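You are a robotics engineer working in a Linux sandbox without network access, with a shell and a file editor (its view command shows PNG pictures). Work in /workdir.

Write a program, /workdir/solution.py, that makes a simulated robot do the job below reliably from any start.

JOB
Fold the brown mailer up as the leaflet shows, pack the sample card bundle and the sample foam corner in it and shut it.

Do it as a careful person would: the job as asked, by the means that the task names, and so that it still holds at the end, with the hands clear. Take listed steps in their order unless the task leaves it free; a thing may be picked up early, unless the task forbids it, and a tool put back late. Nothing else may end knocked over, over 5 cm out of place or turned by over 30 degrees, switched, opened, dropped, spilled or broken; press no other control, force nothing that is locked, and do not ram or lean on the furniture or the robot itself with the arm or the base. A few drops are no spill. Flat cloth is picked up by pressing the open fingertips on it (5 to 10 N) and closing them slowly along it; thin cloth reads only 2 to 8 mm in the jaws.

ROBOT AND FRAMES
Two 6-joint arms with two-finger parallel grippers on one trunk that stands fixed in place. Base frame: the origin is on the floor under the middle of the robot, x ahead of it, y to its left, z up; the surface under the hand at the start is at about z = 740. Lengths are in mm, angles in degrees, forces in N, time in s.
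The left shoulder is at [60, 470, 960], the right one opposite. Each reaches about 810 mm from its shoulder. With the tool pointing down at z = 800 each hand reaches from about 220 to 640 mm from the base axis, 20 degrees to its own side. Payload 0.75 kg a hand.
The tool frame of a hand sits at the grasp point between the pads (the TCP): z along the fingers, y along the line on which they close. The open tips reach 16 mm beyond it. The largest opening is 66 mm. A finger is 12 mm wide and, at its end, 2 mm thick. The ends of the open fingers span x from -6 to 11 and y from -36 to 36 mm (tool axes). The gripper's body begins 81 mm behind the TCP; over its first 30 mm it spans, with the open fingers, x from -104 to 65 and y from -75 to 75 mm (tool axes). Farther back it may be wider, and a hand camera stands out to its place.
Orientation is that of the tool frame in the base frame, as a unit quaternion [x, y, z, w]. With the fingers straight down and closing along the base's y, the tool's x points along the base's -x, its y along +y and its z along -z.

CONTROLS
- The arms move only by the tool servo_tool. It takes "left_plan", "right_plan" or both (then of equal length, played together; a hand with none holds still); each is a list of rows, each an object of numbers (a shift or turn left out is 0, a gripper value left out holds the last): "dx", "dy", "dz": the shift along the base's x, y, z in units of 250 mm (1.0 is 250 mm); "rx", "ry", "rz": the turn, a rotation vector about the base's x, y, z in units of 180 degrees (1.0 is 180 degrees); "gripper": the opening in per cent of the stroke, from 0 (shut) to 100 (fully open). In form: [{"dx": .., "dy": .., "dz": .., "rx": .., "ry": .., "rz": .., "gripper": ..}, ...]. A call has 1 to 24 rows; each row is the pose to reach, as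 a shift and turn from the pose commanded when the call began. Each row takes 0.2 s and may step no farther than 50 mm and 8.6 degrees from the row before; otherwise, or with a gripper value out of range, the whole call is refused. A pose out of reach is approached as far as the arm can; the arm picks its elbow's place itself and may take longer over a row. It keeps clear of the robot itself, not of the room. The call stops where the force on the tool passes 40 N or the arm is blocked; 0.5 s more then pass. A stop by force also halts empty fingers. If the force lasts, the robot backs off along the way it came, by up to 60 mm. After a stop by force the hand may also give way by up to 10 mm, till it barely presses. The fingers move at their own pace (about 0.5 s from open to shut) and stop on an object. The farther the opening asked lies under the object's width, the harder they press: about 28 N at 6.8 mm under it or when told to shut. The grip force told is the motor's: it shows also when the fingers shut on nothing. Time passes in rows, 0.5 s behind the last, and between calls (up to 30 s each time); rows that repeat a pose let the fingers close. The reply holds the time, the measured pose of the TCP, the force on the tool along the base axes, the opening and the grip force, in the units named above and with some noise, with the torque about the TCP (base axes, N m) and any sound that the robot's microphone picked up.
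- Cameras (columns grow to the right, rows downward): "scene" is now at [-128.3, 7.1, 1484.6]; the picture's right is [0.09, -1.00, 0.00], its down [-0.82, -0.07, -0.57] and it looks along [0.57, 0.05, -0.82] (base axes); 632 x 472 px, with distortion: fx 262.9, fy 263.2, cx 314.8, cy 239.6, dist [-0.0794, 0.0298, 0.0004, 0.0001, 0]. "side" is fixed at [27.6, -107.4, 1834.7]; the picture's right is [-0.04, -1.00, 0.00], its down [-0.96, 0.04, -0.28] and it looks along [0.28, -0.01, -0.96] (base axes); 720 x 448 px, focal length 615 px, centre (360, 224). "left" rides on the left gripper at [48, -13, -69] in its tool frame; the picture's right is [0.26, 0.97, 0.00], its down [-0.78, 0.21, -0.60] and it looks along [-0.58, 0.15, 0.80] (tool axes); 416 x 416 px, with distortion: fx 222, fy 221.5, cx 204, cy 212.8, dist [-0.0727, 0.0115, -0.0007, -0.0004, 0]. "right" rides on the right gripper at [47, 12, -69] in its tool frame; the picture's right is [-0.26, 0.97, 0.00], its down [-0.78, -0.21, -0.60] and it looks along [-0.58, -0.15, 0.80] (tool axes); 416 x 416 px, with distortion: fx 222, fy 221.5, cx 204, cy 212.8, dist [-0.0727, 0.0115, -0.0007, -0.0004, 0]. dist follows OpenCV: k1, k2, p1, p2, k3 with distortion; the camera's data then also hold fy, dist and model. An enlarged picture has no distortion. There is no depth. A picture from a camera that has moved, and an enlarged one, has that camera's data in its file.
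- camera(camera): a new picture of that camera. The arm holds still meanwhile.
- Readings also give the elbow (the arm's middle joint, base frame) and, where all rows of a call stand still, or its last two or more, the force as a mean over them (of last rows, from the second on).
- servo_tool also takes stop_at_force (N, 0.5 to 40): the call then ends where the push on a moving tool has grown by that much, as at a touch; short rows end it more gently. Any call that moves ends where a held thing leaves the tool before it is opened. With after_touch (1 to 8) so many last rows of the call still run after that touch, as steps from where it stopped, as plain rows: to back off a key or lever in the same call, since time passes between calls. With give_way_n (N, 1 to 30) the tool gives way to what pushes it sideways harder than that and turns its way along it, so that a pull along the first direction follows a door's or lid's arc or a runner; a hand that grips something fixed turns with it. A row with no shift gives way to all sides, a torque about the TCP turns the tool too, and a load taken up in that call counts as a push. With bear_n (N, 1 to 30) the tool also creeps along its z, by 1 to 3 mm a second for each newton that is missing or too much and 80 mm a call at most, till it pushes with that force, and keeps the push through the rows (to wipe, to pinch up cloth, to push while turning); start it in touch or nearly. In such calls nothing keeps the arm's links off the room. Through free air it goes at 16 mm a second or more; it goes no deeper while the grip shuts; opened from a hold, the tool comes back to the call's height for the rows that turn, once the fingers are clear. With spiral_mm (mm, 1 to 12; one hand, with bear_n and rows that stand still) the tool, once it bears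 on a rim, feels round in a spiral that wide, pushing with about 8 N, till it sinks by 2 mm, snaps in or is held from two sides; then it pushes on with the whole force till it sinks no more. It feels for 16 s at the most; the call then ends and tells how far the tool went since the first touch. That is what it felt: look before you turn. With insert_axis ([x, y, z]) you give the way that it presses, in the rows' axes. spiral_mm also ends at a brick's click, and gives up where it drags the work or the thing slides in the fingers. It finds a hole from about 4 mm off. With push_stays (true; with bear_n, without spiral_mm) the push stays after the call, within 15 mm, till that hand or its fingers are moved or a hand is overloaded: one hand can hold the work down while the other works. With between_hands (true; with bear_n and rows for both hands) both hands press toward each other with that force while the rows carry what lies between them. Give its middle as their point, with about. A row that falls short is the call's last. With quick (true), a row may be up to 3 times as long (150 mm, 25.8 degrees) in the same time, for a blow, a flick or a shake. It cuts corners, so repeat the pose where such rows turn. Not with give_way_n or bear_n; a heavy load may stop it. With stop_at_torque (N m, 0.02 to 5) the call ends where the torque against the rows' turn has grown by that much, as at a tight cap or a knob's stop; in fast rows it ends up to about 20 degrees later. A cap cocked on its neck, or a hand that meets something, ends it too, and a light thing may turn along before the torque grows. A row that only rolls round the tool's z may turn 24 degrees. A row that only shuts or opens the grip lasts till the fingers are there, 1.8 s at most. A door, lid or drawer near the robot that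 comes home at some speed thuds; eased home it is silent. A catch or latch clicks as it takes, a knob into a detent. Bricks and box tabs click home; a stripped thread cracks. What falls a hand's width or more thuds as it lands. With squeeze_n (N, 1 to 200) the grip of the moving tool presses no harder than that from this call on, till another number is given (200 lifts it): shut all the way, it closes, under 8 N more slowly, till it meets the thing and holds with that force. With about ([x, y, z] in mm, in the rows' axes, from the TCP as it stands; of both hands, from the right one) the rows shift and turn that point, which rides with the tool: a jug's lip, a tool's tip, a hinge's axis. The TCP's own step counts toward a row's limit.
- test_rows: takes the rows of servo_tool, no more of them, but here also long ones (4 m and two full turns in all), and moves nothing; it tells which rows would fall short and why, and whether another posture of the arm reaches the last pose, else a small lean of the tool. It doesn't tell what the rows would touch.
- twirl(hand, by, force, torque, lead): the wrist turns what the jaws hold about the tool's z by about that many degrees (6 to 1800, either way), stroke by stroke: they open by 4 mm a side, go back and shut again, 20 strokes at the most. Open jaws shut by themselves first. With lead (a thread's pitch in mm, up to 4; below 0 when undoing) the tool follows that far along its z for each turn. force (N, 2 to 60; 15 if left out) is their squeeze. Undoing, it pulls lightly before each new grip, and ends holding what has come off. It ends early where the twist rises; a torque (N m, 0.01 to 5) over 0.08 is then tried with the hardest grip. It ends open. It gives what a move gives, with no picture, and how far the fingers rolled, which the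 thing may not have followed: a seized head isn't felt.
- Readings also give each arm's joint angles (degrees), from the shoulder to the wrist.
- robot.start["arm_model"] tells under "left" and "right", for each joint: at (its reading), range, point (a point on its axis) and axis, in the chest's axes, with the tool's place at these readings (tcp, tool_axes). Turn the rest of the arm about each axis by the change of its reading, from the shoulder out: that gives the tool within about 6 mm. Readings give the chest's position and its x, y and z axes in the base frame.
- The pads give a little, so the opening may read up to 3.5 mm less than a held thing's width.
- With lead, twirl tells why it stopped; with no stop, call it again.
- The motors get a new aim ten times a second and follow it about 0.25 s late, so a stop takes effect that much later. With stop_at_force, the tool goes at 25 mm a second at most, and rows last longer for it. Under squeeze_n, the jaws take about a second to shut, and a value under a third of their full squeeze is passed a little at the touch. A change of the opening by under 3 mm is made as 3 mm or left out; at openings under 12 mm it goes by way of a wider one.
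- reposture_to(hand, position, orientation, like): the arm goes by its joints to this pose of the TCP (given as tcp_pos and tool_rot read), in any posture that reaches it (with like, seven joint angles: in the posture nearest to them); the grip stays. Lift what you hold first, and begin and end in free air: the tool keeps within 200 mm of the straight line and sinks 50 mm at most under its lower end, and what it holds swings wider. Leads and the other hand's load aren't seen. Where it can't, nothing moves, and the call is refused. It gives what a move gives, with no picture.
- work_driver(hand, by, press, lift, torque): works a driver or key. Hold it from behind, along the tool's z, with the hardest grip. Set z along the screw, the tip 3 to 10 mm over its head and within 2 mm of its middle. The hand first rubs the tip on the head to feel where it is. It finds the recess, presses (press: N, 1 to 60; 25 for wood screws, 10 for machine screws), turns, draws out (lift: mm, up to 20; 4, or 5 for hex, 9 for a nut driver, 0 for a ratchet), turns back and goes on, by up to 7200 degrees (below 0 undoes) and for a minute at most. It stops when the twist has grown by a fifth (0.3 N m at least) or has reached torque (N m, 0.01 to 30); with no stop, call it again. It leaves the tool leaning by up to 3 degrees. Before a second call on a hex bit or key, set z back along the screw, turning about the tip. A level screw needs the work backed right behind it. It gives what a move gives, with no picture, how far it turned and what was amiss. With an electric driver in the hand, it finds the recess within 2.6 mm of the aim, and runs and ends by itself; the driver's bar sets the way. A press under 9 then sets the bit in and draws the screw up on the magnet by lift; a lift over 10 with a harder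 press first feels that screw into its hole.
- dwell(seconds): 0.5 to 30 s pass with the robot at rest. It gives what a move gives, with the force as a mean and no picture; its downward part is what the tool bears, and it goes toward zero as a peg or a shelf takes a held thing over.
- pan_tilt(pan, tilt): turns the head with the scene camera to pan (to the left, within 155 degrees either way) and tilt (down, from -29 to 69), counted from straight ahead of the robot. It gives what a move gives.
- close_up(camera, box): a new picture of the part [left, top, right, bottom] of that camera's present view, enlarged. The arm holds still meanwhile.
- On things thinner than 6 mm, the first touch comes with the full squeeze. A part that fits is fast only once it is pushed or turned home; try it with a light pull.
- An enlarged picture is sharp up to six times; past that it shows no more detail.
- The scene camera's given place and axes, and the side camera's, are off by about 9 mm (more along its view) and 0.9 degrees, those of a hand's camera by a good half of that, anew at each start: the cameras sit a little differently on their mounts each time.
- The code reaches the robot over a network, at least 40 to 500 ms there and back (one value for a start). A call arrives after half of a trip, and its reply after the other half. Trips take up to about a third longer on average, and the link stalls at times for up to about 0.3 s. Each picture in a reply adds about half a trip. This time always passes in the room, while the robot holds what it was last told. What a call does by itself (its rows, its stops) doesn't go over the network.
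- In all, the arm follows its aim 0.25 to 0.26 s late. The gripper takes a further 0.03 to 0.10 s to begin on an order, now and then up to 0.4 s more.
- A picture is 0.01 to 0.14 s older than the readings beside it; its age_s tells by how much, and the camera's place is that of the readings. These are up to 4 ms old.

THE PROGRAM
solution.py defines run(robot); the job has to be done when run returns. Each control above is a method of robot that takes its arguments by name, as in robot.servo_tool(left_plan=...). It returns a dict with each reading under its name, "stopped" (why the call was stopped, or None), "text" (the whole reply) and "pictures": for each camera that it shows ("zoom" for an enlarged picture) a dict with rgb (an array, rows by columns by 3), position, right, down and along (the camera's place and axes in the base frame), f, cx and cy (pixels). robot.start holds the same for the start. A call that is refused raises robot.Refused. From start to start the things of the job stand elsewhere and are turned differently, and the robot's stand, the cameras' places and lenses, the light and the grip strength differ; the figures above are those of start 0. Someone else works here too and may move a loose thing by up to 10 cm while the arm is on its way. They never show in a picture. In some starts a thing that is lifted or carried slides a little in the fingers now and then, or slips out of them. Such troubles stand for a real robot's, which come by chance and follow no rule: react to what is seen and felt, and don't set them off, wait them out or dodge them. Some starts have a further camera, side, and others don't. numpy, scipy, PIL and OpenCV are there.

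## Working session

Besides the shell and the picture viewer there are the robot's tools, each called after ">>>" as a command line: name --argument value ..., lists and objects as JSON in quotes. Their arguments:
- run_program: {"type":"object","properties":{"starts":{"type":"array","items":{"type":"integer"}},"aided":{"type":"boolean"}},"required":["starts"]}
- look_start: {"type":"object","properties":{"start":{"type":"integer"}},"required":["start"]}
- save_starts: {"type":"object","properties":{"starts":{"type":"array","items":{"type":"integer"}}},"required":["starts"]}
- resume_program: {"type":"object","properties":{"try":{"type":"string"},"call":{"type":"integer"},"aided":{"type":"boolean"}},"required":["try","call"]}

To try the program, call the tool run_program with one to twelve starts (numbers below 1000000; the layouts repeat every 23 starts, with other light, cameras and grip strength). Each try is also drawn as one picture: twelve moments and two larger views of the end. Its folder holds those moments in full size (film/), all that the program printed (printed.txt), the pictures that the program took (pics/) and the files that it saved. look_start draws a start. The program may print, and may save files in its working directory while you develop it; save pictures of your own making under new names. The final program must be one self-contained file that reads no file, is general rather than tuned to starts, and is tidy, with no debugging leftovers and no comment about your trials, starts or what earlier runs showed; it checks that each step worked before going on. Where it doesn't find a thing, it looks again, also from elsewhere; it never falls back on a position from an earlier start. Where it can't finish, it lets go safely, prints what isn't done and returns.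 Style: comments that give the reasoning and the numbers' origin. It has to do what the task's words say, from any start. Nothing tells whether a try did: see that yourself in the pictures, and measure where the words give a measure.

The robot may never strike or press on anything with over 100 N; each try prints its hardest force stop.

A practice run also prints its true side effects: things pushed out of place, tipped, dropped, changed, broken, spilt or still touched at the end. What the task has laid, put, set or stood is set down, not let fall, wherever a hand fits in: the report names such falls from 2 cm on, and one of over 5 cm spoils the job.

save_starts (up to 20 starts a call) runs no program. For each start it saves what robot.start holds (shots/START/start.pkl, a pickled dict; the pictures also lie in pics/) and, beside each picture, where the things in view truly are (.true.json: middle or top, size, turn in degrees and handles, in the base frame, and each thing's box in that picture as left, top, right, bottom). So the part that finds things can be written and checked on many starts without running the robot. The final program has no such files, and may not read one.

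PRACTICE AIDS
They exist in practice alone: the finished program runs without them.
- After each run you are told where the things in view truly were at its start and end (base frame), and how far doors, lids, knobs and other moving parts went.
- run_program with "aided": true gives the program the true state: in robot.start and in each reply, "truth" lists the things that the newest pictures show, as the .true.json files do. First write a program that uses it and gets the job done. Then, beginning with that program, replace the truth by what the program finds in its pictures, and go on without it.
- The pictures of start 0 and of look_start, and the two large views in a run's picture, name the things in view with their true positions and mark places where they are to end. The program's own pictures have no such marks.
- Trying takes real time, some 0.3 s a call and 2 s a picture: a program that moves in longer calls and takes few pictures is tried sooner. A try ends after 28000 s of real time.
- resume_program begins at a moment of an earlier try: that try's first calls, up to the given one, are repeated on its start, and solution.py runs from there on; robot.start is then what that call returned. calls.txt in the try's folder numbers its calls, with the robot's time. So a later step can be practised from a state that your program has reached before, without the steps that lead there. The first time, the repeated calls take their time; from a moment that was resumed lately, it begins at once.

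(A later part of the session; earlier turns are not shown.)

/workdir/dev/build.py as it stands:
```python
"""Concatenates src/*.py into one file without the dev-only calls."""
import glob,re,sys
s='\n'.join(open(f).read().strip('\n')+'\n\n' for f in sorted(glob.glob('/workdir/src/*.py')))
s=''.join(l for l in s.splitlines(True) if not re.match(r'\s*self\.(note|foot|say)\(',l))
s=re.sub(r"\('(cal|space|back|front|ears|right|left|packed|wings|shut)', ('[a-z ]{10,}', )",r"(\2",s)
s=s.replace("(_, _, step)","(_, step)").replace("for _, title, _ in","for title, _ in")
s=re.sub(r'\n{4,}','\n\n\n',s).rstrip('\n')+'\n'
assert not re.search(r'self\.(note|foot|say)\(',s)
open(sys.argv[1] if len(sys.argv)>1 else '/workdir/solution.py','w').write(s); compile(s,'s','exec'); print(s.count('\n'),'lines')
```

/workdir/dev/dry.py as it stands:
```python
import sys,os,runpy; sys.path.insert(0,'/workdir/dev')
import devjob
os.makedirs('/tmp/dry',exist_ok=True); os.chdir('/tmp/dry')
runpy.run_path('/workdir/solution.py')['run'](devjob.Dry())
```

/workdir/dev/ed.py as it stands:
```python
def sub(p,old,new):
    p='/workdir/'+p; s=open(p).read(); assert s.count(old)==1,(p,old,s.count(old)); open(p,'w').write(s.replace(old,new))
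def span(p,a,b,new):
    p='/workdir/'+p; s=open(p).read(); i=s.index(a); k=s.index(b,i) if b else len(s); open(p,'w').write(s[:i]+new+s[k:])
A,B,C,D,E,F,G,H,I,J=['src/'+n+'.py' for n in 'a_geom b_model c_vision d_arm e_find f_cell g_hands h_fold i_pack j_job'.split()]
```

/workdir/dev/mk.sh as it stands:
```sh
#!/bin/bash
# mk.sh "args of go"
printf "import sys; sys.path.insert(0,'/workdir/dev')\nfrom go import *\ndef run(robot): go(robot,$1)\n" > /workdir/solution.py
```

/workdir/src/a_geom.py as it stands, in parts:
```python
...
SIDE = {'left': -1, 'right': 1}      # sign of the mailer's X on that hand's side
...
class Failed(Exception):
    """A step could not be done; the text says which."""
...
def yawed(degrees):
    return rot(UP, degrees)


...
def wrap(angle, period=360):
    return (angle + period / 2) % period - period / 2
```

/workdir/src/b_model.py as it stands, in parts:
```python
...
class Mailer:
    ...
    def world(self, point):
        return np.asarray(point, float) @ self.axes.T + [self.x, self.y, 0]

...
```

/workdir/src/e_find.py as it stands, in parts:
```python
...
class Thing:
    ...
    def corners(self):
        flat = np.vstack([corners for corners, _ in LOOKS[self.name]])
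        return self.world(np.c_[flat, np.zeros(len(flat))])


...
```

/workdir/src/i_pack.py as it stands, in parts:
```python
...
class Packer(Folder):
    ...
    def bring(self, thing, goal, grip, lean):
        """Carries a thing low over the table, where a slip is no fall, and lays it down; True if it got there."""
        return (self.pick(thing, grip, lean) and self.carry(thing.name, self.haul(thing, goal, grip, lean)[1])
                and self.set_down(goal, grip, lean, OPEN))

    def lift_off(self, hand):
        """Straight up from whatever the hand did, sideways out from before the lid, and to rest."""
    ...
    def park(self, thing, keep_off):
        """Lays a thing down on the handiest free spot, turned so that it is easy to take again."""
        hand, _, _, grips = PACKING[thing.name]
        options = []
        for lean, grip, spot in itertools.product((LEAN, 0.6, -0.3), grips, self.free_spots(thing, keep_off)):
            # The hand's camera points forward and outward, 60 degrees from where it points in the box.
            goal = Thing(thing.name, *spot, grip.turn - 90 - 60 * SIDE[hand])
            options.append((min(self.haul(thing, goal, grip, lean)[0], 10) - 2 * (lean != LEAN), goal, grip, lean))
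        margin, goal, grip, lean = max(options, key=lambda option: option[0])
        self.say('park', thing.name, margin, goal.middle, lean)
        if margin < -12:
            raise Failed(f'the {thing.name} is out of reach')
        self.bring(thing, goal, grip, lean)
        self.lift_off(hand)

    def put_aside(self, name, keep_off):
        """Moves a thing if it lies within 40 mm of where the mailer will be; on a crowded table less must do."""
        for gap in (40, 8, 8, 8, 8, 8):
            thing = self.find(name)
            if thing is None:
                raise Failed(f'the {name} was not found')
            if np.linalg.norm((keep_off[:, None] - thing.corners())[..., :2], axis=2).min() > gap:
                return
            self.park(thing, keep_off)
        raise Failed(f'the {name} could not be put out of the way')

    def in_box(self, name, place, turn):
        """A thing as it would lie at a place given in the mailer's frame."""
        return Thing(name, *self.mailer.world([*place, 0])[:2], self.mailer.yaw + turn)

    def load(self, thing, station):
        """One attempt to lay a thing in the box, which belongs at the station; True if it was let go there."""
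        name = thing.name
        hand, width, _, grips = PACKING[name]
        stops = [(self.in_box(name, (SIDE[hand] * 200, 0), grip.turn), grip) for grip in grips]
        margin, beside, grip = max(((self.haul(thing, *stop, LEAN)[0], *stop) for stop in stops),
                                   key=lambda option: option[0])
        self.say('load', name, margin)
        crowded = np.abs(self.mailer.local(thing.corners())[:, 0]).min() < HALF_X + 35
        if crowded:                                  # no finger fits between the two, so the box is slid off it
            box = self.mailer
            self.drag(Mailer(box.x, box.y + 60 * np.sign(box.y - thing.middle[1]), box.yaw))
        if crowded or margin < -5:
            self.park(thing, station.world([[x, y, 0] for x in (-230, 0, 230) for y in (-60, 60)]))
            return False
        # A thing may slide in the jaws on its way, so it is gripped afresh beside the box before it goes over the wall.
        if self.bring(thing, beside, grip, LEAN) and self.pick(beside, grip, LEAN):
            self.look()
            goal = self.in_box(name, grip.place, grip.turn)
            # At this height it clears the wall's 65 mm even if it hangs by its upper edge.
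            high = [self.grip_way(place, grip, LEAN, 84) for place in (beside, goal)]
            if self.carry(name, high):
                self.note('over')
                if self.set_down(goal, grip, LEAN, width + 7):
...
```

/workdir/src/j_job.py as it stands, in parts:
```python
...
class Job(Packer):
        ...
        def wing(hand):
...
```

```bash
cd /workdir; sed -n 300,570p src/h_fold.py
```

```text
        self.swing(**{hand: beside(230, 92, 110)})
        self.go(hand, beside(175, 92, 14))
        self.touch(hand, beside(134, 90, 10), step=10)
        self.touch(hand, *[at(angle, 44, 12) for angle in (0, 25, 50)])
        self.note('50')
        self.touch(hand, *[at(angle) for angle in (75, 100, 125)])
        self.note('125')
        self.touch(hand, at(150))
        self.note('150')
        self.touch(hand, at(115), at(90), at(60, 50), step=12, turn=8)
        self.go(hand, at(45, 75, lift=85))

    def clamp_ear(self, hand):
        """Grips a back ear and holds it down on the base: that stands the back wall upright and pins the mailer."""
        s, ear = SIDE[hand], f'{hand} back ear'
        now = self.mailer.folds['back']

        def at(wall, opening, lift=0, force=0):
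            point = self.mailer.but({'back': wall, ear: 90}).on(ear, s * 123, HALF_Y + 22)
            R = aim([0, np.interp(wall, [55, 90], [0.05, 0.27]), -1], [0, 1, 0])      # leaning away from the lid
            return self.way(point + lift * UP, R, opening, push=-force * UP)

        self.swing(**{hand: at(now, 50, 90)})
        self.go(hand, at(now, 50), step=20)
        self.touch(hand, *[at(now, 0)] * 3, steady=True)
        self.note('gripped')
        self.touch(hand, *[at(wall, 0, force=force) for wall, force in zip(np.linspace(now, 92, 4)[1:], (4, 8, 20))])
        self.note('clamped')

    def raise_side(self, hand):
        """One finger slides in under the lifted inner wall and raises the outer wall to 76 degrees.

        The hand leans outward, so that the finger goes in like a wedge.
        """
        s = SIDE[hand]
        R = aim([-s * np.tan(np.radians(44)), 0.08, -1], [0, 1, 0])

        def at(radius, angle, opening=OPEN):
            a = np.radians(angle)
            point = [s * (HALF_X + radius * np.cos(a)), 0, radius * np.sin(a)]
            return self.way(point, R, opening, finger(R, [s, 0, 0], opening))

        # From the outer wall's crease it is 63 mm to its other edge and 132 mm to the inner wall's free edge.
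        self.swing(**{hand: at(175, 31, 40)})
        self.go(hand, at(145, 8, 40))
        self.touch(hand, at(138, 2, 40), at(79, 3, 40), step=9)
        self.note('under')
        for part in ((at(70, 15, 40), at(58, 28, 46)), (at(52, 45, 60),), (at(52, 62), at(54, 76))):
            self.touch(hand, *part)
            self.note('raised')
        self.touch(hand, at(60, 50), at(110, 28), step=14)
        self.go(hand, at(175, 36), at(205, 46))

    def roll_side(self, hand):
        """Rolls a raised side wall over the ears with the open hand, and ends holding the double wall squeezed.

        The inner finger leads the inner wall in and down, while the outer one follows behind the outer wall.
        """
        s = SIDE[hand]

        def at(u, z, lean, opening, force=0):
            """The inner fingertip u mm out from the middle; the finished wall is 65 mm high, its middle at u = 90."""
            R = aim([-s * np.tan(np.radians(lean)), 0.22, -1], [0, 1, 0])
            return self.way([s * u, 10, z], R, opening, finger(R, [-s, 0, 0], opening), -force * UP)

        if self.mailer.folds[f'{hand} top'] < 20:
            u, _, z = np.abs(self.mailer.on(f'{hand} inner', s * 225.4, 0))      # the free edge
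            start = max(u + 14, 200), min(z - 18, 76), 1
            over = (160, 85, 3), (107, 92, 7), (90, 88, 15), (74, 81, 24)
        else:
            # A wall that has sprung back lies like a roof; the outer finger has to pass under its ridge.
            start, over = (105, 82, 24), ((88, 77, 25), (74, 76, 25))
        self.swing(**{hand: at(200, 170, 1, OPEN)})
        self.go(hand, at(*start, OPEN))
        # The outer finger stands the outer wall upright first, or the inner wall would come down on top of an ear.
        self.touch(hand, *[at(*place, OPEN) for place in over], at(62, 75, 25, OPEN), at(61, 74, 25, 52),
                   at(60, 74, 25, 41), step=5, turn=3)
        self.note('roll 74')
        self.touch(hand, at(60, 62, 15, 39), at(61, 51, 8, 37), step=5, turn=3)
        self.note('roll 61')
        self.touch(hand, at(66, 46, 5, 32), at(74, 45, 2, 24), at(80, 46, 0, 17), at(86, 47, 0, 6, 2),
                   *[at(89, 47, 0, 0, 5)] * 3, step=5, turn=3)
        self.note('roll 89')

    def seat_side(self, hand):
        """While one hand squeezes the double wall, the other presses its ridge down until the tabs click.

        The jaws creep shut on three boards, 9 mm. If they stay wider, an ear is caught and pressing would only crush
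        it; if they shut further, the wall has been missed.
        """
        s, other = SIDE[hand], OTHER[hand]
        for _ in range(6):
            if self.arm[hand].width > 3 * BOARD:
                self.take(self.robot.dwell(seconds=1))
        if not 5 < self.arm[hand].width < 14:
            return
        middle = self.where(hand)
        # The other hand lies nearly level and reaches across from the front, under the first one's body.
        lean, turn = np.radians([70, 35])
        fingers = [s * np.sin(lean) * np.cos(turn), np.sin(lean) * np.sin(turn), -np.cos(lean)]
        R = rot(fingers, 12 * s) @ aim(fingers, -UP)

        def at(back, lift, force=0):
            return self.way([middle[0] + 7 * s, middle[1] - 48, 75 + lift] - back * R[:, 2], R, 0, push=-force * UP)

        self.reposture(other, at(120, 30).p, at(120, 30).R, -1)
        self.go(other, at(50, 10), at(0, 9), step=20)
        self.note('over')
        clicks, self.patience = self.clicks, self.patience + 1
        self.press(other, at(0, 0, 8))
        self.touch(other, at(0, -1, 22))
        # The squeeze holds the wall and the ears by friction, so it is eased as the tabs go down into their slots.
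        p, grip = self.arm[hand].pose(self.arm[hand].wanted)
        for squeeze in (9, 5, 3):
            self.touch(hand, *[Way(p, grip, 0, -7 * UP)] * 3, squeeze_n=squeeze)
        self.foot(hand, 'eased')
        self.touch(hand, *[Way(p, grip, 20)] * 3, squeeze_n=200)
        self.foot(hand, 'opened')
        # The readings run some 6 N above the push, and the robot stops at 40 N.
        for force in (25, 28, 31, 34):
            if self.clicks > clicks or not self.touch(other, at(0, -2, force)):
                break
            self.foot(hand, 'pressed %d' % force)
        self.shift(other, 7 * UP, step=6, free=False)
        self.go(other, at(50, 6), at(120, 30))

    def hold_edge(self, hand, Y, force):
        """Bears on a double wall's outer edge with the flank lying flat, clear of the lid and its wings."""
        s = SIDE[hand]
        self.hold(hand, (s * 87, Y, 69), aim([-3.7 * s, 0, -1], [0, -1, 0]), force)

    def hold_wall(self, hand, Y, force):
        """Bears on a double wall with the finger's flank; its thin end would cut into the narrow top strip."""
        self.hold(hand, (SIDE[hand] * 75, Y, 65), flank(hand), force)

    def turn_wing(self, hand, to, rest):
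        """Grips a wing by its faces, turns it about its crease and lets it back to rest; False if it was not there.

        A mere push on a wing that stands out sideways would fold the lid instead.
        """
        s, wing = SIDE[hand], f'{hand} wing'
        now, lid = self.mailer.folds[wing], self.mailer.folds['lid']

        def at(angle, opening, lid=0, back=0):
            # The fingers lie in the wing's plane and lean out by 30 degrees, which keeps the hand off the flap.
            bent = self.mailer.but({wing: angle, 'lid': lid})
            tip, beside, above = (bent.on(wing, s * x, y) for x, y in ((108, 175), (137, 175), (126, 205)))
            R = aim(tip - above, beside - tip)
            return self.way(tip - back * R[:, 2], R, opening)

        self.swing(**{hand: at(now, 50, lid, 120)})
        self.go(hand, at(now, 50, lid), step=20)
        self.touch(hand, *[at(now, 0, lid)] * 3, steady=True)
        self.note('wing gripped')
        gripped = self.arm[hand].width > 1
        if gripped:
            parts = np.linspace(0, 1, 9)[1:]
            self.touch(hand, *[at(now + part * (to - now), 0, lid * (1 - part)) for part in parts], turn=6)
            self.note('wing turned')
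            self.touch(hand, at(to, 24), at((to + rest) / 2, 34), at(rest, 44), turn=8)
            now, lid = rest, 0
        self.go(hand, at(now, 44, lid), at(now, 44, lid, 90), step=20)
        self.mailer = self.mailer.but({wing: now})
        return gripped

    def wing_way(self, hand, angle, radius, opening, out=0, lift=0):
        """The front fingertip on a circle round the wing's crease, well above the wing's rounded lower edge."""
        s, a = SIDE[hand], np.radians(angle)
        R = aim([-1.8 * s, 0, -1], [s, 0, 0])
        point = [s * (82 + radius * np.cos(a) + out), HALF_Y - radius * np.sin(a), 108 + lift]
        return self.way(point, R, opening, finger(R, [0, -1, 0], opening))

    def pinch_wing(self, hand):
        """One finger takes the wing on round, the other stays behind the lid; True if they then hold the two flat."""
        at = functools.partial(self.wing_way, hand)
        self.swing(**{hand: at(40, 36, 48, 120, 75)})
        self.go(hand, at(40, 36, 48, 10), step=25)
        self.follow(hand, at(65, 35, 52), at(85, 35, 54))
        self.note('85')
        self.follow(hand, at(108, 36, 54), at(132, 37, 48))
        self.note('132')
        self.arm[hand].trim = self.arm[hand].trim / 2
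        self.touch(hand, at(155, 37, 26), *[at(175, 37, 0)] * 3, step=9)
        self.shift(hand, 0 * UP, free=False)
        self.note('pinched')
        return 3.5 < self.arm[hand].width < 12       # two boards read 6 mm

    def release_wing(self, hand):
        """Opens the pinch along the wing's arc, so that the wing springs back gently, to just past a right angle."""
        at = functools.partial(self.wing_way, hand)
        self.arm[hand].trim = np.zeros(3)
        self.touch(hand, at(172, 37, 12), at(150, 40, 32), at(120, 48, 60), at(85, 56, 66, 0, 8), step=14)
        self.go(hand, at(30, 110, 66, 0, 80))

    def lid_way(self, hand, point, lean, opening, front=True, force=0):
        """The front (or back) fingertip at a point; high up the hand leans toward its shoulder to stay in reach."""
        s = SIDE[hand]
        R = aim([-s * np.interp(point[2], [90, 160], [0.2, 0.6]), np.tan(np.radians(lean)), -1], [s, 0, 0])
        return self.way(point, R, opening, finger(R, [0, -1 if front else 1, 0], opening), -force * UP)

    def fold_flap(self, hand):
        """The shut fingertips lead the flap forward to 118 degrees; the other hand has to steady the lid."""
        def at(flap, reach=42, lean=0):
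            return self.lid_way(hand, lid_spot(hand, 3, flap, reach), lean, 0)

        # The flap is 58 mm long, so the fingers pass over it at 75 mm.
        self.swing(**{hand: at(0, 85)})
        self.go(hand, at(-20, 75), at(-28, 46), step=25)
        self.follow(hand, *[at(flap) for flap in (0, 25, 50, 75)])
        self.note('75')
        self.follow(hand, at(97, 40, 5), at(118, 40, 12))
        self.note('118')
        self.arm[hand].trim = np.zeros(3)
        self.touch(hand, at(90), at(60, 46), step=14)
        self.go(hand, at(45, 90))

    def open_lid(self, hand):
        """Pushes a lid that hangs half shut back upright, with the finger's flank under the flap's free edge."""
        def at(lid, clear=0):
            edge = lid_spot(hand, lid, self.mailer.folds['flap'], 58)
            return self.lid_way(hand, edge + [0, -2 - clear, -14], 35, 0)

        lid = self.mailer.folds['lid']
        start = at(lid, 22)
        self.swing(**{hand: Way(start.p + 95 * UP, start.R, 0)})
        self.go(hand, start, step=25)
        self.follow(hand, *[at(angle) for angle in np.linspace(lid, -9, 6)], step=12, give=10)
        self.note('opened')
        self.shift(hand, [0, -60, 0], step=15, free=False)
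        self.shift(hand, [SIDE[hand] * 150, 0, 20])

    def shut_lid(self, hand):
        """The front finger bends the flap and leads the lid down; the back finger then cradles the lid against it.

        The flap's edge passes inside the front wall only if the flap is held at 112 degrees or more until the lid has
        come to 67 degrees. The other hand has to hold the box, and is taken away at the end.
        """
        spot, at = functools.partial(lid_spot, hand), functools.partial(self.lid_way, hand)

        def cradle(lid, flap, reach, back):
            point = spot(lid, flap, reach)
            gap = spot(lid, flap, -back) - point
            return at(point, np.degrees(np.arctan2(gap[2], gap[1])), min(np.linalg.norm(gap), OPEN))

        lid, flap = self.mailer.folds['lid'], self.mailer.folds['flap']
        self.swing(**{hand: at(spot(lid, flap, 42) + 55 * UP, -5, 54)})
        self.go(hand, at(spot(lid, flap - 15, 48), -8, 54), step=25)
        self.follow(hand, at(spot(lid + 3, 85, 40), -10, 54), at(spot(lid + 2, 104, 40), -12, 49))
        self.note('0/104')
        self.follow(hand, cradle(lid + 4, 112, 39, 30), cradle(max(lid + 4, 22), 113, 38, 33))
        self.note('22/113')
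        self.follow(hand, cradle(36, 115, 38, 40), cradle(50, 118, 38, 48))
        self.note('50/118')
        self.follow(hand, cradle(58, 118, 36, 48), cradle(67, 112, 28, 48))
        self.note('67/112')
        # The jaws open only little by little, so that the lid cannot spring up and let the flap out again.
        self.touch(hand, at(spot(72, 0, -44), 3, 50, False, 2), at(spot(80, 0, -40), -5, 56, False, 4))
        self.note('80')
        self.touch(hand, at(spot(90, 0, -38), -5, OPEN, False, 11))
        self.note('90')
        # The other hand leaves first, outward, while this one keeps the box down.
        self.shift(OTHER[hand], [SIDE[hand] * -8, 0, 4], step=4, free=False)
        self.shift(OTHER[hand], [SIDE[hand] * -50, 0, 25], step=15)
        self.note('left')
        self.touch(hand, at(spot(90, 0, -38) + 25 * UP, -5, OPEN, False))
        self.go(hand, at(spot(90, 0, -38) + 110 * UP, -5, OPEN, False))
```

```bash
cd /workdir/dev; cat > /tmp/e1.py <<'E'
from ed import *
sub(I,'''        """Lays a thing down on the handiest free spot, turned so that it is easy to take again."""''',
'''        """Lays a thing on the handiest free spot, turned so that it is easy to take again; False if it lies so now."""''')
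sub(I,'''        if margin < -12:
            raise Failed(f'the {thing.name} is out of reach')
        self.bring(thing, goal, grip, lean)
        self.lift_off(hand)
''','''        if np.linalg.norm(goal.middle - thing.middle) < 15 and abs(wrap(goal.yaw - thing.yaw)) < 15:
            return False
        if margin < -12:
            raise Failed(f'the {thing.name} is out of reach')
        self.bring(thing, goal, grip, lean)
        self.lift_off(hand)
        return True
''')
sub(I,'''            if np.linalg.norm((keep_off[:, None] - thing.corners())[..., :2], axis=2).min() > gap:
                return
            self.park(thing, keep_off)
''','''            clear = np.linalg.norm((keep_off[:, None] - thing.corners())[..., :2], axis=2).min() > gap
            if clear or not self.park(thing, keep_off):
                return
''')
sub(I,'''        stops = [(self.in_box(name, (SIDE[hand] * 200, 0), grip.turn), grip) for grip in grips]
''','''        # With the grip 205 mm from the box's middle, the hand's body stays clear of the wall and of the lid's wing.
        stops = [(self.in_box(name, ([SIDE[hand] * 205, 0, 0] - yawed(grip.turn) @ grip.spot)[:2], grip.turn), grip)
                 for grip in grips]
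''')
sub(I,'''        if crowded or margin < -5:
            self.park(thing, station.world([[x, y, 0] for x in (-230, 0, 230) for y in (-60, 60)]))
            return False
''','''        busy = station.world([[x, y, 0] for x in (-230, 0, 230) for y in (-60, 60)])
        if (crowded or margin < -5) and self.park(thing, busy):
            return False
''')
E
PYTHONPATH=.:$PYTHONPATH python3 /tmp/e1.py; cd ..; dev/mk.sh "cheat=False"; for s in 0 1 2 3 4 5 6 7 8 9 10 11 12 13 14 15 16 17 18 19 20 21 22; do (ST=$s python3 dev/dry.py 2>&1 | grep -i "park\|load\|fail\|error\|trouble\|DONE" | tr '\n' ';' | sed "s/^/$s: /; s/   */ /g"; echo) > /tmp/dry_$s.txt & if (( s % 6 == 5 )); then wait; fi; done; wait; for s in $(seq 0 22); do cat /tmp/dry_$s.txt; done; nproc
```

```text
Still running in the background as job /tmp/bash_jobs.1000/41fa7affe596 (pid 2532).
```

```bash
nproc; ps aux | grep dry.py | head; ls -la /tmp/dry_*.txt; cat /tmp/dry_*.txt
```

```text
2
agent     2650  0.0  0.0   4320  2668 ?        S    07:03   0:00 grep dry.py
-rw-r--r-- 1 agent agent  96 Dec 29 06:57 /tmp/dry_0.txt
-rw-r--r-- 1 agent agent 140 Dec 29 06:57 /tmp/dry_1.txt
-rw-r--r-- 1 agent agent   0 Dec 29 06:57 /tmp/dry_10.txt
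-rw-r--r-- 1 agent agent   0 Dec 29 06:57 /tmp/dry_11.txt
-rw-r--r-- 1 agent agent  99 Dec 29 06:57 /tmp/dry_2.txt
-rw-r--r-- 1 agent agent  96 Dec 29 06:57 /tmp/dry_3.txt
-rw-r--r-- 1 agent agent 140 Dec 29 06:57 /tmp/dry_4.txt
-rw-r--r-- 1 agent agent 164 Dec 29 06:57 /tmp/dry_5.txt
-rw-r--r-- 1 agent agent   0 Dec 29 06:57 /tmp/dry_6.txt
-rw-r--r-- 1 agent agent   0 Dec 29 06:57 /tmp/dry_7.txt
-rw-r--r-- 1 agent agent  97 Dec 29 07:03 /tmp/dry_8.txt
-rw-r--r-- 1 agent agent   0 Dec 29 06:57 /tmp/dry_9.txt
0: park card bundle 10 [370. 400. 0.] 0.28; load card bundle 16.7; load foam corner 16.25;DONE;
1: park card bundle 10 [370. 440. 0.] 0.28; park foam corner 10 [ 370. -360. 0.] 0.28; load card bundle 16.51; load foam corner 18.02;DONE;
2: park card bundle 7.25 [370. 440. 0.] -0.3; load card bundle 16.51; load foam corner 14.78;DONE;
3: park card bundle 10 [410. 440. 0.] 0.28; load card bundle 16.7; load foam corner 13.09;DONE;
4: park card bundle 1.13 [450. 440. 0.] -0.3; park foam corner 8 [ 330. -320. 0.] -0.3; load card bundle 16.7; load foam corner 18.02;DONE;
5: park card bundle 10 [410. 440. 0.] 0.28; load card bundle 16.7; load foam corner -18.59; park foam corner 10 [ 410. -360. 0.] 0.28; load foam corner 18.02;DONE;
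8: park card bundle 10 [370. 440. 0.] 0.28; load card bundle 16.51; load foam corner 10.55;DONE;
```

```bash
kill -- -$(cat /tmp/bash_jobs.1000/41fa7affe596/pid); sleep 1; cd /workdir; for s in 10 14; do (OMP_NUM_THREADS=1 ST=$s python3 dev/dry.py 2>&1 | grep -i "park\|load\|fail\|error\|trouble\|DONE" | tr '\n' ';' | sed "s/^/$s: /; s/   */ /g"; echo) > /tmp/dry_$s.txt & done; wait; cat /tmp/dry_10.txt /tmp/dry_14.txt; python3 dev/build.py; python3 dev/lint.py solution.py | tail -20; wc -l solution.py; awk 'length>120' solution.py; diff solution.py /tmp/solution_116.py
```

```text
10: park card bundle 10 [370. 400. 0.] 0.28; load card bundle 16.7; load foam corner -10.28; park foam corner 3.99 [ 370. -400. 0.] 0.28; load foam corner 18.02;DONE;
14: park card bundle 10 [370. 400. 0.] 0.28; load card bundle 16.7; load foam corner 9.9;DONE;
2334 lines
unused arc x
unused arc y
unused arc r
unused rows last
unused reset moving
unused hull_of least
unused match_thing shade
unused match_thing corners
unused misses width
unused look before
unused swing floor
unused handles leaning
unused drag parts
unused drag push
unused free_spots keep_off
unused swept corners
unused is_flush Y
2334 solution.py
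1908c1908
<         """Lays a thing on the handiest free spot, turned so that it is easy to take again; False if it lies so now."""
---
>         """Lays a thing down on the handiest free spot, turned so that it is easy to take again."""
1916,1917d1915
<         if np.linalg.norm(goal.middle - thing.middle) < 15 and abs(wrap(goal.yaw - thing.yaw)) < 15:
<             return False
1922d1919
<         return True
1930,1931c1927
<             clear = np.linalg.norm((keep_off[:, None] - thing.corners())[..., :2], axis=2).min() > gap
<             if clear or not self.park(thing, keep_off):
---
>             if np.linalg.norm((keep_off[:, None] - thing.corners())[..., :2], axis=2).min() > gap:
1932a1929
>             self.park(thing, keep_off)
1943,1945c1940
<         # With the grip 205 mm from the box's middle, the hand's body stays clear of the wall and of the lid's wing.
<         stops = [(self.in_box(name, ([SIDE[hand] * 205, 0, 0] - yawed(grip.turn) @ grip.spot)[:2], grip.turn), grip)
<                  for grip in grips]
---
>         stops = [(self.in_box(name, (SIDE[hand] * 200, 0), grip.turn), grip) for grip in grips]
1952,1953c1947,1948
<         busy = station.world([[x, y, 0] for x in (-230, 0, 230) for y in (-60, 60)])
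<         if (crowded or margin < -5) and self.park(thing, busy):
---
>         if crowded or margin < -5:
>             self.park(thing, station.world([[x, y, 0] for x in (-230, 0, 230) for y in (-60, 60)]))
```

```bash
cd /workdir; cp solution.py /tmp/solution_117.py; cp -r src /tmp/src_117; python3 -c "print([n%23 for n in (299,303,307,309,311,312,313,314,315,317,320,321)])"
```

```text
[0, 4, 8, 10, 12, 13, 14, 15, 16, 18, 21, 22]
```

>>> run_program --starts '[313,299,303,307,309,311,312,314,315,317,320,321]'

```text
start 313: the program ran to its end; ended at 1322 s after 689 calls; force stops 0; side effects: none; picture: runs/117_start313/film.png
truly, at the start (base frame, mm): brown mailer middle [353.0, -128.0, 741.0], turned -121.0 degrees; sample card bundle middle [412.0, 150.0, 748.0], turned -54.0 degrees; brown mailer inside top [356.0, -130.0, 743.0], turned -121.0 degrees; sample foam corner middle [412.0, -426.0, 748.0], turned 9.0 degrees; brown mailer left front ear middle [337.0, 15.0, 741.0], turned to -0.0 degrees (shut 90.0, open 0.0); brown mailer left outer wall middle [417.0, -20.0, 741.0], turned to -0.0 degrees (shut 90.0, open 0.0); brown mailer left wall top middle [435.0, 9.0, 741.0], turned to 0.0 degrees (shut 90.0, open 0.0); brown mailer left inner wall middle [452.0, 39.0, 741.0], turned to 0.0 degrees (shut 90.0, open 0.0); brown mailer front wall middle [278.0, -83.0, 741.0], turned to 0.0 degrees (shut 90.0, open 0.0); brown mailer right back ear middle [368.0, -271.0, 741.0], turned to 0.0 degrees (shut 90.0, open 0.0); brown mailer right lid wing middle [449.0, -308.0, 741.0], turned to 0.0 degrees (shut 90.0, open 0.0); brown mailer left back ear middle [486.0, -74.0, 741.0], turned to 0.0 degrees (shut 90.0,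 open 0.0); brown mailer right inner wall middle [253.0, -294.0, 741.0], turned to 0.0 degrees (shut 90.0, open 0.0); brown mailer right wall top middle [271.0, -265.0, 741.0], turned to 0.0 degrees (shut 90.0, open 0.0); brown mailer right outer wall middle [289.0, -235.0, 741.0], turned to -0.0 degrees (shut 90.0, open 0.0); brown mailer back wall middle [429.0, -173.0, 741.0], turned to -0.0 degrees (shut 90.0, open 0.0)
truly, at the end (base frame, mm): brown mailer middle [351.0, 5.0, 741.0], turned -91.0 degrees; sample card bundle middle [356.0, 42.0, 751.0], turned -93.0 degrees; brown mailer inside top [355.0, 4.0, 743.0], turned -91.0 degrees; sample foam corner middle [361.0, -34.0, 751.0], turned 179.0 degrees; brown mailer left wall top middle [352.0, 95.0, 804.0], turned to 94.0 degrees (shut 90.0, open 0.0); brown mailer left outer wall middle [353.0, 98.0, 773.0], turned to 89.6 degrees (shut 90.0, open 0.0); brown mailer left front ear middle [321.0, 95.0, 772.0], turned to 89.5 degrees (shut 90.0, open 0.0); brown mailer right wall top middle [350.0, -86.0, 804.0], turned to 93.6 degrees (shut 90.0, open 0.0); brown mailer left inner wall middle [352.0, 91.0, 773.0], turned to 85.3 degrees (shut 90.0, open 0.0); brown mailer left back ear middle [383.0, 94.0, 771.0], turned to 89.5 degrees (shut 90.0, open 0.0); brown mailer left lid wing middle [353.0, 81.0, 780.0], turned to 103.3 degrees (shut 90.0, open 0.0); brown mailer right outer wall middle [350.0, -89.0, 773.0], turned to 89.6 degrees (shut 90.0, open 0.0); brown mailer right front ear middle [318.0, -85.0, 772.0], turned to 89.5 degrees (shut 90.0, open 0.0); brown mailer right inner wall middle [350.0, -82.0, 773.0], turned to 85.7 degrees (shut 90.0, open 0.0); brown mailer right lid wing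 middle [351.0, -76.0, 779.0], turned to 93.8 degrees (shut 90.0, open 0.0); brown mailer right back ear middle [381.0, -86.0, 771.0], turned to 89.5 degrees (shut 90.0, open 0.0)
truly, parts that move: brown mailer left front ear turns from 90 (shut) to 0 (open) degrees: -0 at the start, -60.6 to 165.7 on the way, 89.5 at the end; brown mailer left outer wall turns from 90 (shut) to 0 (open) degrees: -0 at the start, -0 to 90.5 on the way, 89.6 at the end; brown mailer left wall top turns from 90 (shut) to 0 (open) degrees: 0 at the start, -0.5 to 95 on the way, 94 at the end; brown mailer left inner wall turns from 90 (shut) to 0 (open) degrees: 0 at the start, 0 to 136.2 on the way, 85.3 at the end; brown mailer front wall turns from 90 (shut) to 0 (open) degrees: 0 at the start, -0.3 to 156.9 on the way, 89.5 at the end; brown mailer right back ear turns from 90 (shut) to 0 (open) degrees: 0 at the start, -3.6 to 157.6 on the way, 89.5 at the end; brown mailer right lid wing turns from 90 (shut) to 0 (open) degrees: 0 at the start, -1.4 to 172 on the way, 93.8 at the end; brown mailer left back ear turns from 90 (shut) to 0 (open) degrees: 0 at the start, -2.9 to 156.5 on the way, 89.5 at the end
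The mailer is folded, packed and shut.

start 299: the program ran to its end; ended at 1310 s after 690 calls; force stops 0; side effects: none; picture: runs/117_start299/film.png
truly, at the start (base frame, mm): brown mailer middle [289.0, -76.0, 741.0], turned -112.0 degrees; sample card bundle middle [326.0, 258.0, 748.0], turned 141.0 degrees; brown mailer inside top [293.0, -77.0, 743.0], turned -112.0 degrees; sample foam corner middle [416.0, -374.0, 748.0], turned 79.0 degrees; brown mailer left front ear middle [251.0, 63.0, 741.0], turned to -0.0 degrees (shut 90.0, open 0.0); brown mailer left outer wall middle [335.0, 40.0, 741.0], turned to -0.0 degrees (shut 90.0, open 0.0); brown mailer right back ear middle [326.0, -215.0, 741.0], turned to 0.0 degrees (shut 90.0, open 0.0); brown mailer left wall top middle [348.0, 72.0, 741.0], turned to 0.0 degrees (shut 90.0, open 0.0); brown mailer right outer wall middle [242.0, -192.0, 741.0], turned to -0.0 degrees (shut 90.0, open 0.0); brown mailer left inner wall middle [361.0, 104.0, 741.0], turned to 0.0 degrees (shut 90.0, open 0.0); brown mailer back wall middle [371.0, -109.0, 741.0], turned to -0.0 degrees (shut 90.0, open 0.0); brown mailer right wall top middle [229.0, -224.0, 741.0], turned to 0.0 degrees (shut 90.0, open 0.0); brown mailer front wall middle [207.0, -43.0, 741.0], turned to 0.0 degrees (shut 90.0, open 0.0); brown mailer right lid wing middle [412.0, -239.0, 741.0], turned to 0.0 degrees (shut 90.0, open 0.0); brown mailer left back ear middle [412.0, -2.0, 741.0], turned to 0.0 degrees (shut 90.0, open 0.0); brown mailer right inner wall middle [216.0, -256.0, 741.0], turned to 0.0 degrees (shut 90.0, open 0.0)
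truly, at the end (base frame, mm): brown mailer middle [348.0, 9.0, 741.0], turned -93.0 degrees; sample card bundle middle [353.0, 47.0, 751.0], turned -95.0 degrees; brown mailer inside top [352.0, 9.0, 743.0], turned -93.0 degrees; sample foam corner middle [354.0, -25.0, 751.0], turned 176.0 degrees; brown mailer left wall top middle [353.0, 99.0, 804.0], turned to 93.8 degrees (shut 90.0, open 0.0); brown mailer right wall top middle [343.0, -81.0, 804.0], turned to 94.1 degrees (shut 90.0, open 0.0); brown mailer left front ear middle [321.0, 101.0, 772.0], turned to 89.5 degrees (shut 90.0, open 0.0); brown mailer left outer wall middle [353.0, 102.0, 773.0], turned to 89.6 degrees (shut 90.0, open 0.0); brown mailer left inner wall middle [353.0, 95.0, 773.0], turned to 85.6 degrees (shut 90.0, open 0.0); brown mailer right outer wall middle [343.0, -84.0, 773.0], turned to 89.6 degrees (shut 90.0, open 0.0); brown mailer right front ear middle [312.0, -79.0, 772.0], turned to 89.5 degrees (shut 90.0, open 0.0); brown mailer left back ear middle [384.0, 97.0, 771.0], turned to 89.5 degrees (shut 90.0, open 0.0); mailer leaflet middle [656.0, -430.0, 873.0], turned -90.0 degrees; brown mailer left lid wing middle [353.0, 85.0, 780.0], turned to 103.3 degrees (shut 90.0, open 0.0); brown mailer right inner wall middle [344.0, -77.0, 773.0], turned to 85.3 degrees (shut 90.0, open 0.0); brown mailer right back ear middle [374.0, -83.0, 771.0], turned to 89.5 degrees (shut 90.0, open 0.0)
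truly, parts that move: brown mailer left front ear turns from 90 (shut) to 0 (open) degrees: -0 at the start, -46.6 to 172 on the way, 89.5 at the end; brown mailer left outer wall turns from 90 (shut) to 0 (open) degrees: -0 at the start, -0 to 90.5 on the way, 89.6 at the end; brown mailer right back ear turns from 90 (shut) to 0 (open) degrees: 0 at the start, -3.8 to 156.9 on the way, 89.5 at the end; brown mailer left wall top turns from 90 (shut) to 0 (open) degrees: 0 at the start, -1.4 to 95 on the way, 93.8 at the end; brown mailer right outer wall turns from 90 (shut) to 0 (open) degrees: -0 at the start, -0 to 90.5 on the way, 89.6 at the end; brown mailer left inner wall turns from 90 (shut) to 0 (open) degrees: 0 at the start, 0 to 134.8 on the way, 85.6 at the end; brown mailer back wall turns from 90 (shut) to 0 (open) degrees: -0 at the start, -0.1 to 125 on the way, 90 at the end; brown mailer right wall top turns from 90 (shut) to 0 (open) degrees: 0 at the start, -1 to 95.1 on the way, 94.1 at the end
The mailer is folded, packed and shut.

start 303: the program ran to its end; ended at 1392 s after 689 calls; force stops 0; side effects: none; picture: runs/117_start303/film.png
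truly, at the start (base frame, mm): brown mailer middle [354.0, 116.0, 741.0], turned -79.0 degrees; sample card bundle middle [606.0, 333.0, 748.0], turned -4.0 degrees; brown mailer inside top [358.0, 117.0, 743.0], turned -79.0 degrees; sample foam corner middle [311.0, -274.0, 748.0], turned -94.0 degrees; brown mailer right wall top middle [384.0, -41.0, 741.0], turned to 0.0 degrees (shut 90.0, open 0.0); brown mailer right inner wall middle [390.0, -75.0, 741.0], turned to 0.0 degrees (shut 90.0, open 0.0); brown mailer right outer wall middle [377.0, -7.0, 741.0], turned to -0.0 degrees (shut 90.0, open 0.0); brown mailer right front ear middle [290.0, -13.0, 741.0], turned to -0.0 degrees (shut 90.0, open 0.0); brown mailer right back ear middle [460.0, 19.0, 741.0], turned to 0.0 degrees (shut 90.0, open 0.0); brown mailer front wall middle [268.0, 100.0, 741.0], turned to 0.0 degrees (shut 90.0, open 0.0); brown mailer back wall middle [441.0, 132.0, 741.0], turned to -0.0 degrees (shut 90.0, open 0.0); brown mailer right lid wing middle [545.0, 45.0, 741.0], turned to 0.0 degrees (shut 90.0, open 0.0); brown mailer left outer wall middle [331.0, 239.0, 741.0], turned to -0.0 degrees (shut 90.0, open 0.0); brown mailer left wall top middle [324.0, 273.0, 741.0], turned to 0.0 degrees (shut 90.0, open 0.0); brown mailer left back ear middle [418.0, 245.0, 741.0], turned to 0.0 degrees (shut 90.0, open 0.0); brown mailer left inner wall middle [318.0, 307.0, 741.0], turned to 0.0 degrees (shut 90.0, open 0.0)
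truly, at the end (base frame, mm): brown mailer middle [347.0, 5.0, 741.0], turned -91.0 degrees; sample card bundle middle [347.0, 44.0, 751.0], turned -93.0 degrees; brown mailer inside top [351.0, 5.0, 743.0], turned -91.0 degrees; brown mailer left wall top middle [348.0, 95.0, 804.0], turned to 93.9 degrees (shut 90.0, open 0.0); brown mailer right wall top middle [346.0, -85.0, 804.0], turned to 94.0 degrees (shut 90.0, open 0.0); brown mailer left outer wall middle [348.0, 99.0, 773.0], turned to 89.6 degrees (shut 90.0, open 0.0); brown mailer left front ear middle [316.0, 95.0, 772.0], turned to 89.5 degrees (shut 90.0, open 0.0); brown mailer left inner wall middle [348.0, 91.0, 773.0], turned to 85.4 degrees (shut 90.0, open 0.0); brown mailer left back ear middle [379.0, 95.0, 771.0], turned to 89.5 degrees (shut 90.0, open 0.0); brown mailer right outer wall middle [346.0, -88.0, 773.0], turned to 89.6 degrees (shut 90.0, open 0.0); brown mailer left lid wing middle [349.0, 82.0, 780.0], turned to 103.2 degrees (shut 90.0, open 0.0); brown mailer right front ear middle [314.0, -85.0, 772.0], turned to 89.5 degrees (shut 90.0, open 0.0); brown mailer right inner wall middle [346.0, -81.0, 773.0], turned to 85.3 degrees (shut 90.0, open 0.0); brown mailer right back ear middle [377.0, -85.0, 771.0], turned to 89.5 degrees (shut 90.0, open 0.0); brown mailer right lid wing middle [347.0, -75.0, 779.0], turned to 94.7 degrees (shut 90.0, open 0.0); brown mailer lid middle [348.0, 5.0, 802.0], turned to 91.4 degrees (shut 90.0, open 0.0)
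truly, parts that move: brown mailer right wall top turns from 90 (shut) to 0 (open) degrees: 0 at the start, -1.5 to 95 on the way, 94 at the end; brown mailer right inner wall turns from 90 (shut) to 0 (open) degrees: 0 at the start, 0 to 129.2 on the way, 85.3 at the end; brown mailer right outer wall turns from 90 (shut) to 0 (open) degrees: -0 at the start, -0.1 to 90.5 on the way, 89.6 at the end; brown mailer right front ear turns from 90 (shut) to 0 (open) degrees: -0 at the start, -48.9 to 172 on the way, 89.5 at the end; brown mailer right back ear turns from 90 (shut) to 0 (open) degrees: 0 at the start, -3.8 to 158 on the way, 89.5 at the end; brown mailer front wall turns from 90 (shut) to 0 (open) degrees: 0 at the start, 0 to 153.7 on the way, 89.3 at the end; brown mailer back wall turns from 90 (shut) to 0 (open) degrees: -0 at the start, -0.2 to 122.2 on the way, 91.1 at the end; brown mailer right lid wing turns from 90 (shut) to 0 (open) degrees: 0 at the start, -1.8 to 172 on the way, 94.7 at the end
The mailer is folded, packed and shut.

start 307: the program ran to its end; ended at 1404 s after 686 calls; force stops 0; side effects: none; picture: runs/117_start307/film.png
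truly, at the start (base frame, mm): brown mailer middle [319.0, -35.0, 741.0], turned -72.0 degrees; sample card bundle middle [301.0, 401.0, 748.0], turned -92.0 degrees; brown mailer inside top [323.0, -34.0, 743.0], turned -72.0 degrees; sample foam corner middle [373.0, -326.0, 748.0], turned -100.0 degrees; brown mailer right outer wall middle [357.0, -154.0, 741.0], turned to -0.0 degrees (shut 90.0, open 0.0); brown mailer right wall top middle [368.0, -188.0, 741.0], turned to 0.0 degrees (shut 90.0, open 0.0); brown mailer right front ear middle [272.0, -171.0, 741.0], turned to -0.0 degrees (shut 90.0, open 0.0); brown mailer right back ear middle [437.0, -118.0, 741.0], turned to 0.0 degrees (shut 90.0, open 0.0); brown mailer front wall middle [236.0, -62.0, 741.0], turned to 0.0 degrees (shut 90.0, open 0.0); brown mailer right inner wall middle [378.0, -220.0, 741.0], turned to 0.0 degrees (shut 90.0, open 0.0); brown mailer back wall middle [403.0, -8.0, 741.0], turned to -0.0 degrees (shut 90.0, open 0.0); brown mailer left back ear middle [367.0, 101.0, 741.0], turned to 0.0 degrees (shut 90.0, open 0.0); brown mailer left inner wall middle [260.0, 150.0, 741.0], turned to 0.0 degrees (shut 90.0, open 0.0); brown mailer left lid wing middle [454.0, 118.0, 741.0], turned to 0.0 degrees (shut 90.0, open 0.0); brown mailer left wall top middle [270.0, 117.0, 741.0], turned to 0.0 degrees (shut 90.0, open 0.0); brown mailer left outer wall middle [281.0, 84.0, 741.0], turned to -0.0 degrees (shut 90.0, open 0.0)
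truly, at the end (base frame, mm): brown mailer middle [329.0, 11.0, 741.0], turned -92.0 degrees; sample card bundle middle [335.0, 53.0, 751.0], turned 82.0 degrees; brown mailer inside top [333.0, 11.0, 743.0], turned -92.0 degrees; sample foam corner middle [318.0, -25.0, 751.0], turned -92.0 degrees; brown mailer left wall top middle [332.0, 102.0, 804.0], turned to 93.8 degrees (shut 90.0, open 0.0); brown mailer left outer wall middle [332.0, 105.0, 773.0], turned to 89.6 degrees (shut 90.0, open 0.0); brown mailer left front ear middle [300.0, 103.0, 772.0], turned to 89.5 degrees (shut 90.0, open 0.0); brown mailer right wall top middle [326.0, -79.0, 804.0], turned to 94.1 degrees (shut 90.0, open 0.0); brown mailer left inner wall middle [332.0, 98.0, 773.0], turned to 85.5 degrees (shut 90.0, open 0.0); brown mailer left back ear middle [363.0, 100.0, 771.0], turned to 89.5 degrees (shut 90.0, open 0.0); brown mailer left lid wing middle [333.0, 89.0, 779.0], turned to 100.9 degrees (shut 90.0, open 0.0); brown mailer right outer wall middle [325.0, -82.0, 773.0], turned to 89.6 degrees (shut 90.0, open 0.0); brown mailer right front ear middle [294.0, -77.0, 772.0], turned to 89.5 degrees (shut 90.0, open 0.0); brown mailer right back ear middle [356.0, -80.0, 771.0], turned to 89.5 degrees (shut 90.0, open 0.0); brown mailer right inner wall middle [326.0, -75.0, 773.0], turned to 85.3 degrees (shut 90.0, open 0.0); brown mailer right lid wing middle [327.0, -69.0, 779.0], turned to 94.4 degrees (shut 90.0, open 0.0)
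truly, parts that move: brown mailer right outer wall turns from 90 (shut) to 0 (open) degrees: -0 at the start, -0 to 90.5 on the way, 89.6 at the end; brown mailer right wall top turns from 90 (shut) to 0 (open) degrees: 0 at the start, -0.4 to 95 on the way, 94.1 at the end; brown mailer right front ear turns from 90 (shut) to 0 (open) degrees: -0 at the start, -72.5 to 170 on the way, 89.5 at the end; brown mailer right back ear turns from 90 (shut) to 0 (open) degrees: 0 at the start, -3.1 to 155.2 on the way, 89.5 at the end; brown mailer front wall turns from 90 (shut) to 0 (open) degrees: 0 at the start, 0 to 160.6 on the way, 89.3 at the end; brown mailer right inner wall turns from 90 (shut) to 0 (open) degrees: 0 at the start, 0 to 129.5 on the way, 85.3 at the end; brown mailer back wall turns from 90 (shut) to 0 (open) degrees: -0 at the start, -0.2 to 125.1 on the way, 90.1 at the end; brown mailer left back ear turns from 90 (shut) to 0 (open) degrees: 0 at the start, -1.3 to 155.9 on the way, 89.5 at the end
The mailer is folded, packed and shut.

start 309: the program ran to its end; ended at 116 s after 65 calls; force stops 0; side effects: none; picture: runs/117_start309/film.png
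truly, at the start (base frame, mm): brown mailer middle [312.0, -55.0, 741.0], turned -58.0 degrees; sample card bundle middle [401.0, 231.0, 748.0], turned -147.0 degrees; brown mailer inside top [316.0, -53.0, 743.0], turned -58.0 degrees; sample foam corner middle [317.0, -408.0, 748.0], turned -80.0 degrees; brown mailer right inner wall middle [414.0, -220.0, 741.0], turned to 0.0 degrees (shut 90.0, open 0.0); brown mailer right wall top middle [396.0, -191.0, 741.0], turned to 0.0 degrees (shut 90.0, open 0.0); brown mailer right outer wall middle [378.0, -161.0, 741.0], turned to -0.0 degrees (shut 90.0, open 0.0); brown mailer left back ear middle [326.0, 88.0, 741.0], turned to 0.0 degrees (shut 90.0, open 0.0); brown mailer right front ear middle [299.0, -198.0, 741.0], turned to -0.0 degrees (shut 90.0, open 0.0); brown mailer left lid wing middle [406.0, 126.0, 741.0], turned to 0.0 degrees (shut 90.0, open 0.0); brown mailer back wall middle [388.0, -9.0, 741.0], turned to -0.0 degrees (shut 90.0, open 0.0); brown mailer right back ear middle [447.0, -107.0, 741.0], turned to 0.0 degrees (shut 90.0, open 0.0); brown mailer left outer wall middle [247.0, 51.0, 741.0], turned to -0.0 degrees (shut 90.0, open 0.0); brown mailer left wall top middle [229.0, 81.0, 741.0], turned to 0.0 degrees (shut 90.0, open 0.0); brown mailer lid middle [461.0, 36.0, 741.0], turned to -0.0 degrees (shut 90.0, open 0.0); brown mailer left inner wall middle [211.0, 110.0, 741.0], turned to 0.0 degrees (shut 90.0, open 0.0)
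truly, at the end (base frame, mm): brown mailer middle [312.0, -55.0, 741.0], turned -58.0 degrees; sample card bundle middle [403.0, 317.0, 748.0], turned -148.0 degrees; brown mailer inside top [316.0, -53.0, 743.0], turned -58.0 degrees; sample foam corner middle [317.0, -408.0, 748.0], turned -80.0 degrees; brown mailer right front ear middle [299.0, -198.0, 741.0], turned to -0.0 degrees (shut 90.0, open 0.0); brown mailer right inner wall middle [414.0, -220.0, 741.0], turned to 0.0 degrees (shut 90.0, open 0.0); brown mailer right wall top middle [396.0, -191.0, 741.0], turned to 0.0 degrees (shut 90.0, open 0.0); brown mailer right outer wall middle [378.0, -161.0, 741.0], turned to -0.0 degrees (shut 90.0, open 0.0); mailer leaflet middle [605.0, -372.0, 873.0], turned -91.0 degrees; brown mailer left lid wing middle [406.0, 126.0, 741.0], turned to 0.0 degrees (shut 90.0, open 0.0); brown mailer front wall middle [238.0, -101.0, 741.0], turned to 0.0 degrees (shut 90.0, open 0.0); brown mailer left inner wall middle [211.0, 110.0, 741.0], turned to 0.0 degrees (shut 90.0, open 0.0); brown mailer left back ear middle [326.0, 88.0, 741.0], turned to 0.0 degrees (shut 90.0, open 0.0); brown mailer right back ear middle [447.0, -107.0, 741.0], turned to 0.0 degrees (shut 90.0, open 0.0); brown mailer left wall top middle [229.0, 81.0, 741.0], turned to 0.0 degrees (shut 90.0, open 0.0); brown mailer left outer wall middle [247.0, 51.0, 741.0], turned to -0.0 degrees (shut 90.0, open 0.0)
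truly, parts that move: brown mailer right inner wall turns from 90 (shut) to 0 (open) degrees: 0 at the start, 0 to 0 on the way, 0 at the end; brown mailer right wall top turns from 90 (shut) to 0 (open) degrees: 0 at the start, 0 to 0 on the way, 0 at the end; brown mailer right outer wall turns from 90 (shut) to 0 (open) degrees: -0 at the start, -0 to -0 on the way, -0 at the end; brown mailer left back ear turns from 90 (shut) to 0 (open) degrees: 0 at the start, 0 to 0 on the way, 0 at the end; brown mailer right front ear turns from 90 (shut) to 0 (open) degrees: -0 at the start, -0 to -0 on the way, -0 at the end; brown mailer left lid wing turns from 90 (shut) to 0 (open) degrees: 0 at the start, 0 to 0 on the way, 0 at the end; brown mailer back wall turns from 90 (shut) to 0 (open) degrees: -0 at the start, -0 to -0 on the way, -0 at the end; brown mailer right back ear turns from 90 (shut) to 0 (open) degrees: 0 at the start, 0 to 0 on the way, 0 at the end
Stopped: the left arm does not reach [266. 154. 878.]. Not done: making room, raising the back wall, raising the front wall, folding the ears in, locking the right wall, locking the left wall, packing the card bundle and the foam corner, folding the wings and the flap in, shutting the lid.

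start 311: the program ran to its end; ended at 1588 s after 701 calls; force stops 0; side effects: none; picture: runs/117_start311/film.png
truly, at the start (base frame, mm): brown mailer middle [387.0, 130.0, 741.0], turned -88.0 degrees; sample card bundle middle [391.0, 453.0, 748.0], turned 55.0 degrees; brown mailer inside top [391.0, 130.0, 743.0], turned -88.0 degrees; sample foam corner middle [531.0, -172.0, 748.0], turned 33.0 degrees; brown mailer left inner wall middle [382.0, 324.0, 741.0], turned to 0.0 degrees (shut 90.0, open 0.0); brown mailer left wall top middle [383.0, 290.0, 741.0], turned to 0.0 degrees (shut 90.0, open 0.0); brown mailer left outer wall middle [384.0, 255.0, 741.0], turned to -0.0 degrees (shut 90.0, open 0.0); brown mailer left front ear middle [298.0, 243.0, 741.0], turned to -0.0 degrees (shut 90.0, open 0.0); brown mailer left back ear middle [471.0, 247.0, 741.0], turned to 0.0 degrees (shut 90.0, open 0.0); brown mailer left lid wing middle [559.0, 240.0, 741.0], turned to 0.0 degrees (shut 90.0, open 0.0); brown mailer front wall middle [300.0, 128.0, 741.0], turned to 0.0 degrees (shut 90.0, open 0.0); brown mailer back wall middle [475.0, 132.0, 741.0], turned to -0.0 degrees (shut 90.0, open 0.0); brown mailer lid middle [562.0, 135.0, 741.0], turned to -0.0 degrees (shut 90.0, open 0.0); brown mailer right front ear middle [304.0, 13.0, 741.0], turned to -0.0 degrees (shut 90.0, open 0.0); brown mailer right outer wall middle [391.0, 5.0, 741.0], turned to -0.0 degrees (shut 90.0, open 0.0); brown mailer tuck flap middle [644.0, 137.0, 741.0], turned to -0.0 degrees (shut 90.0, open 0.0)
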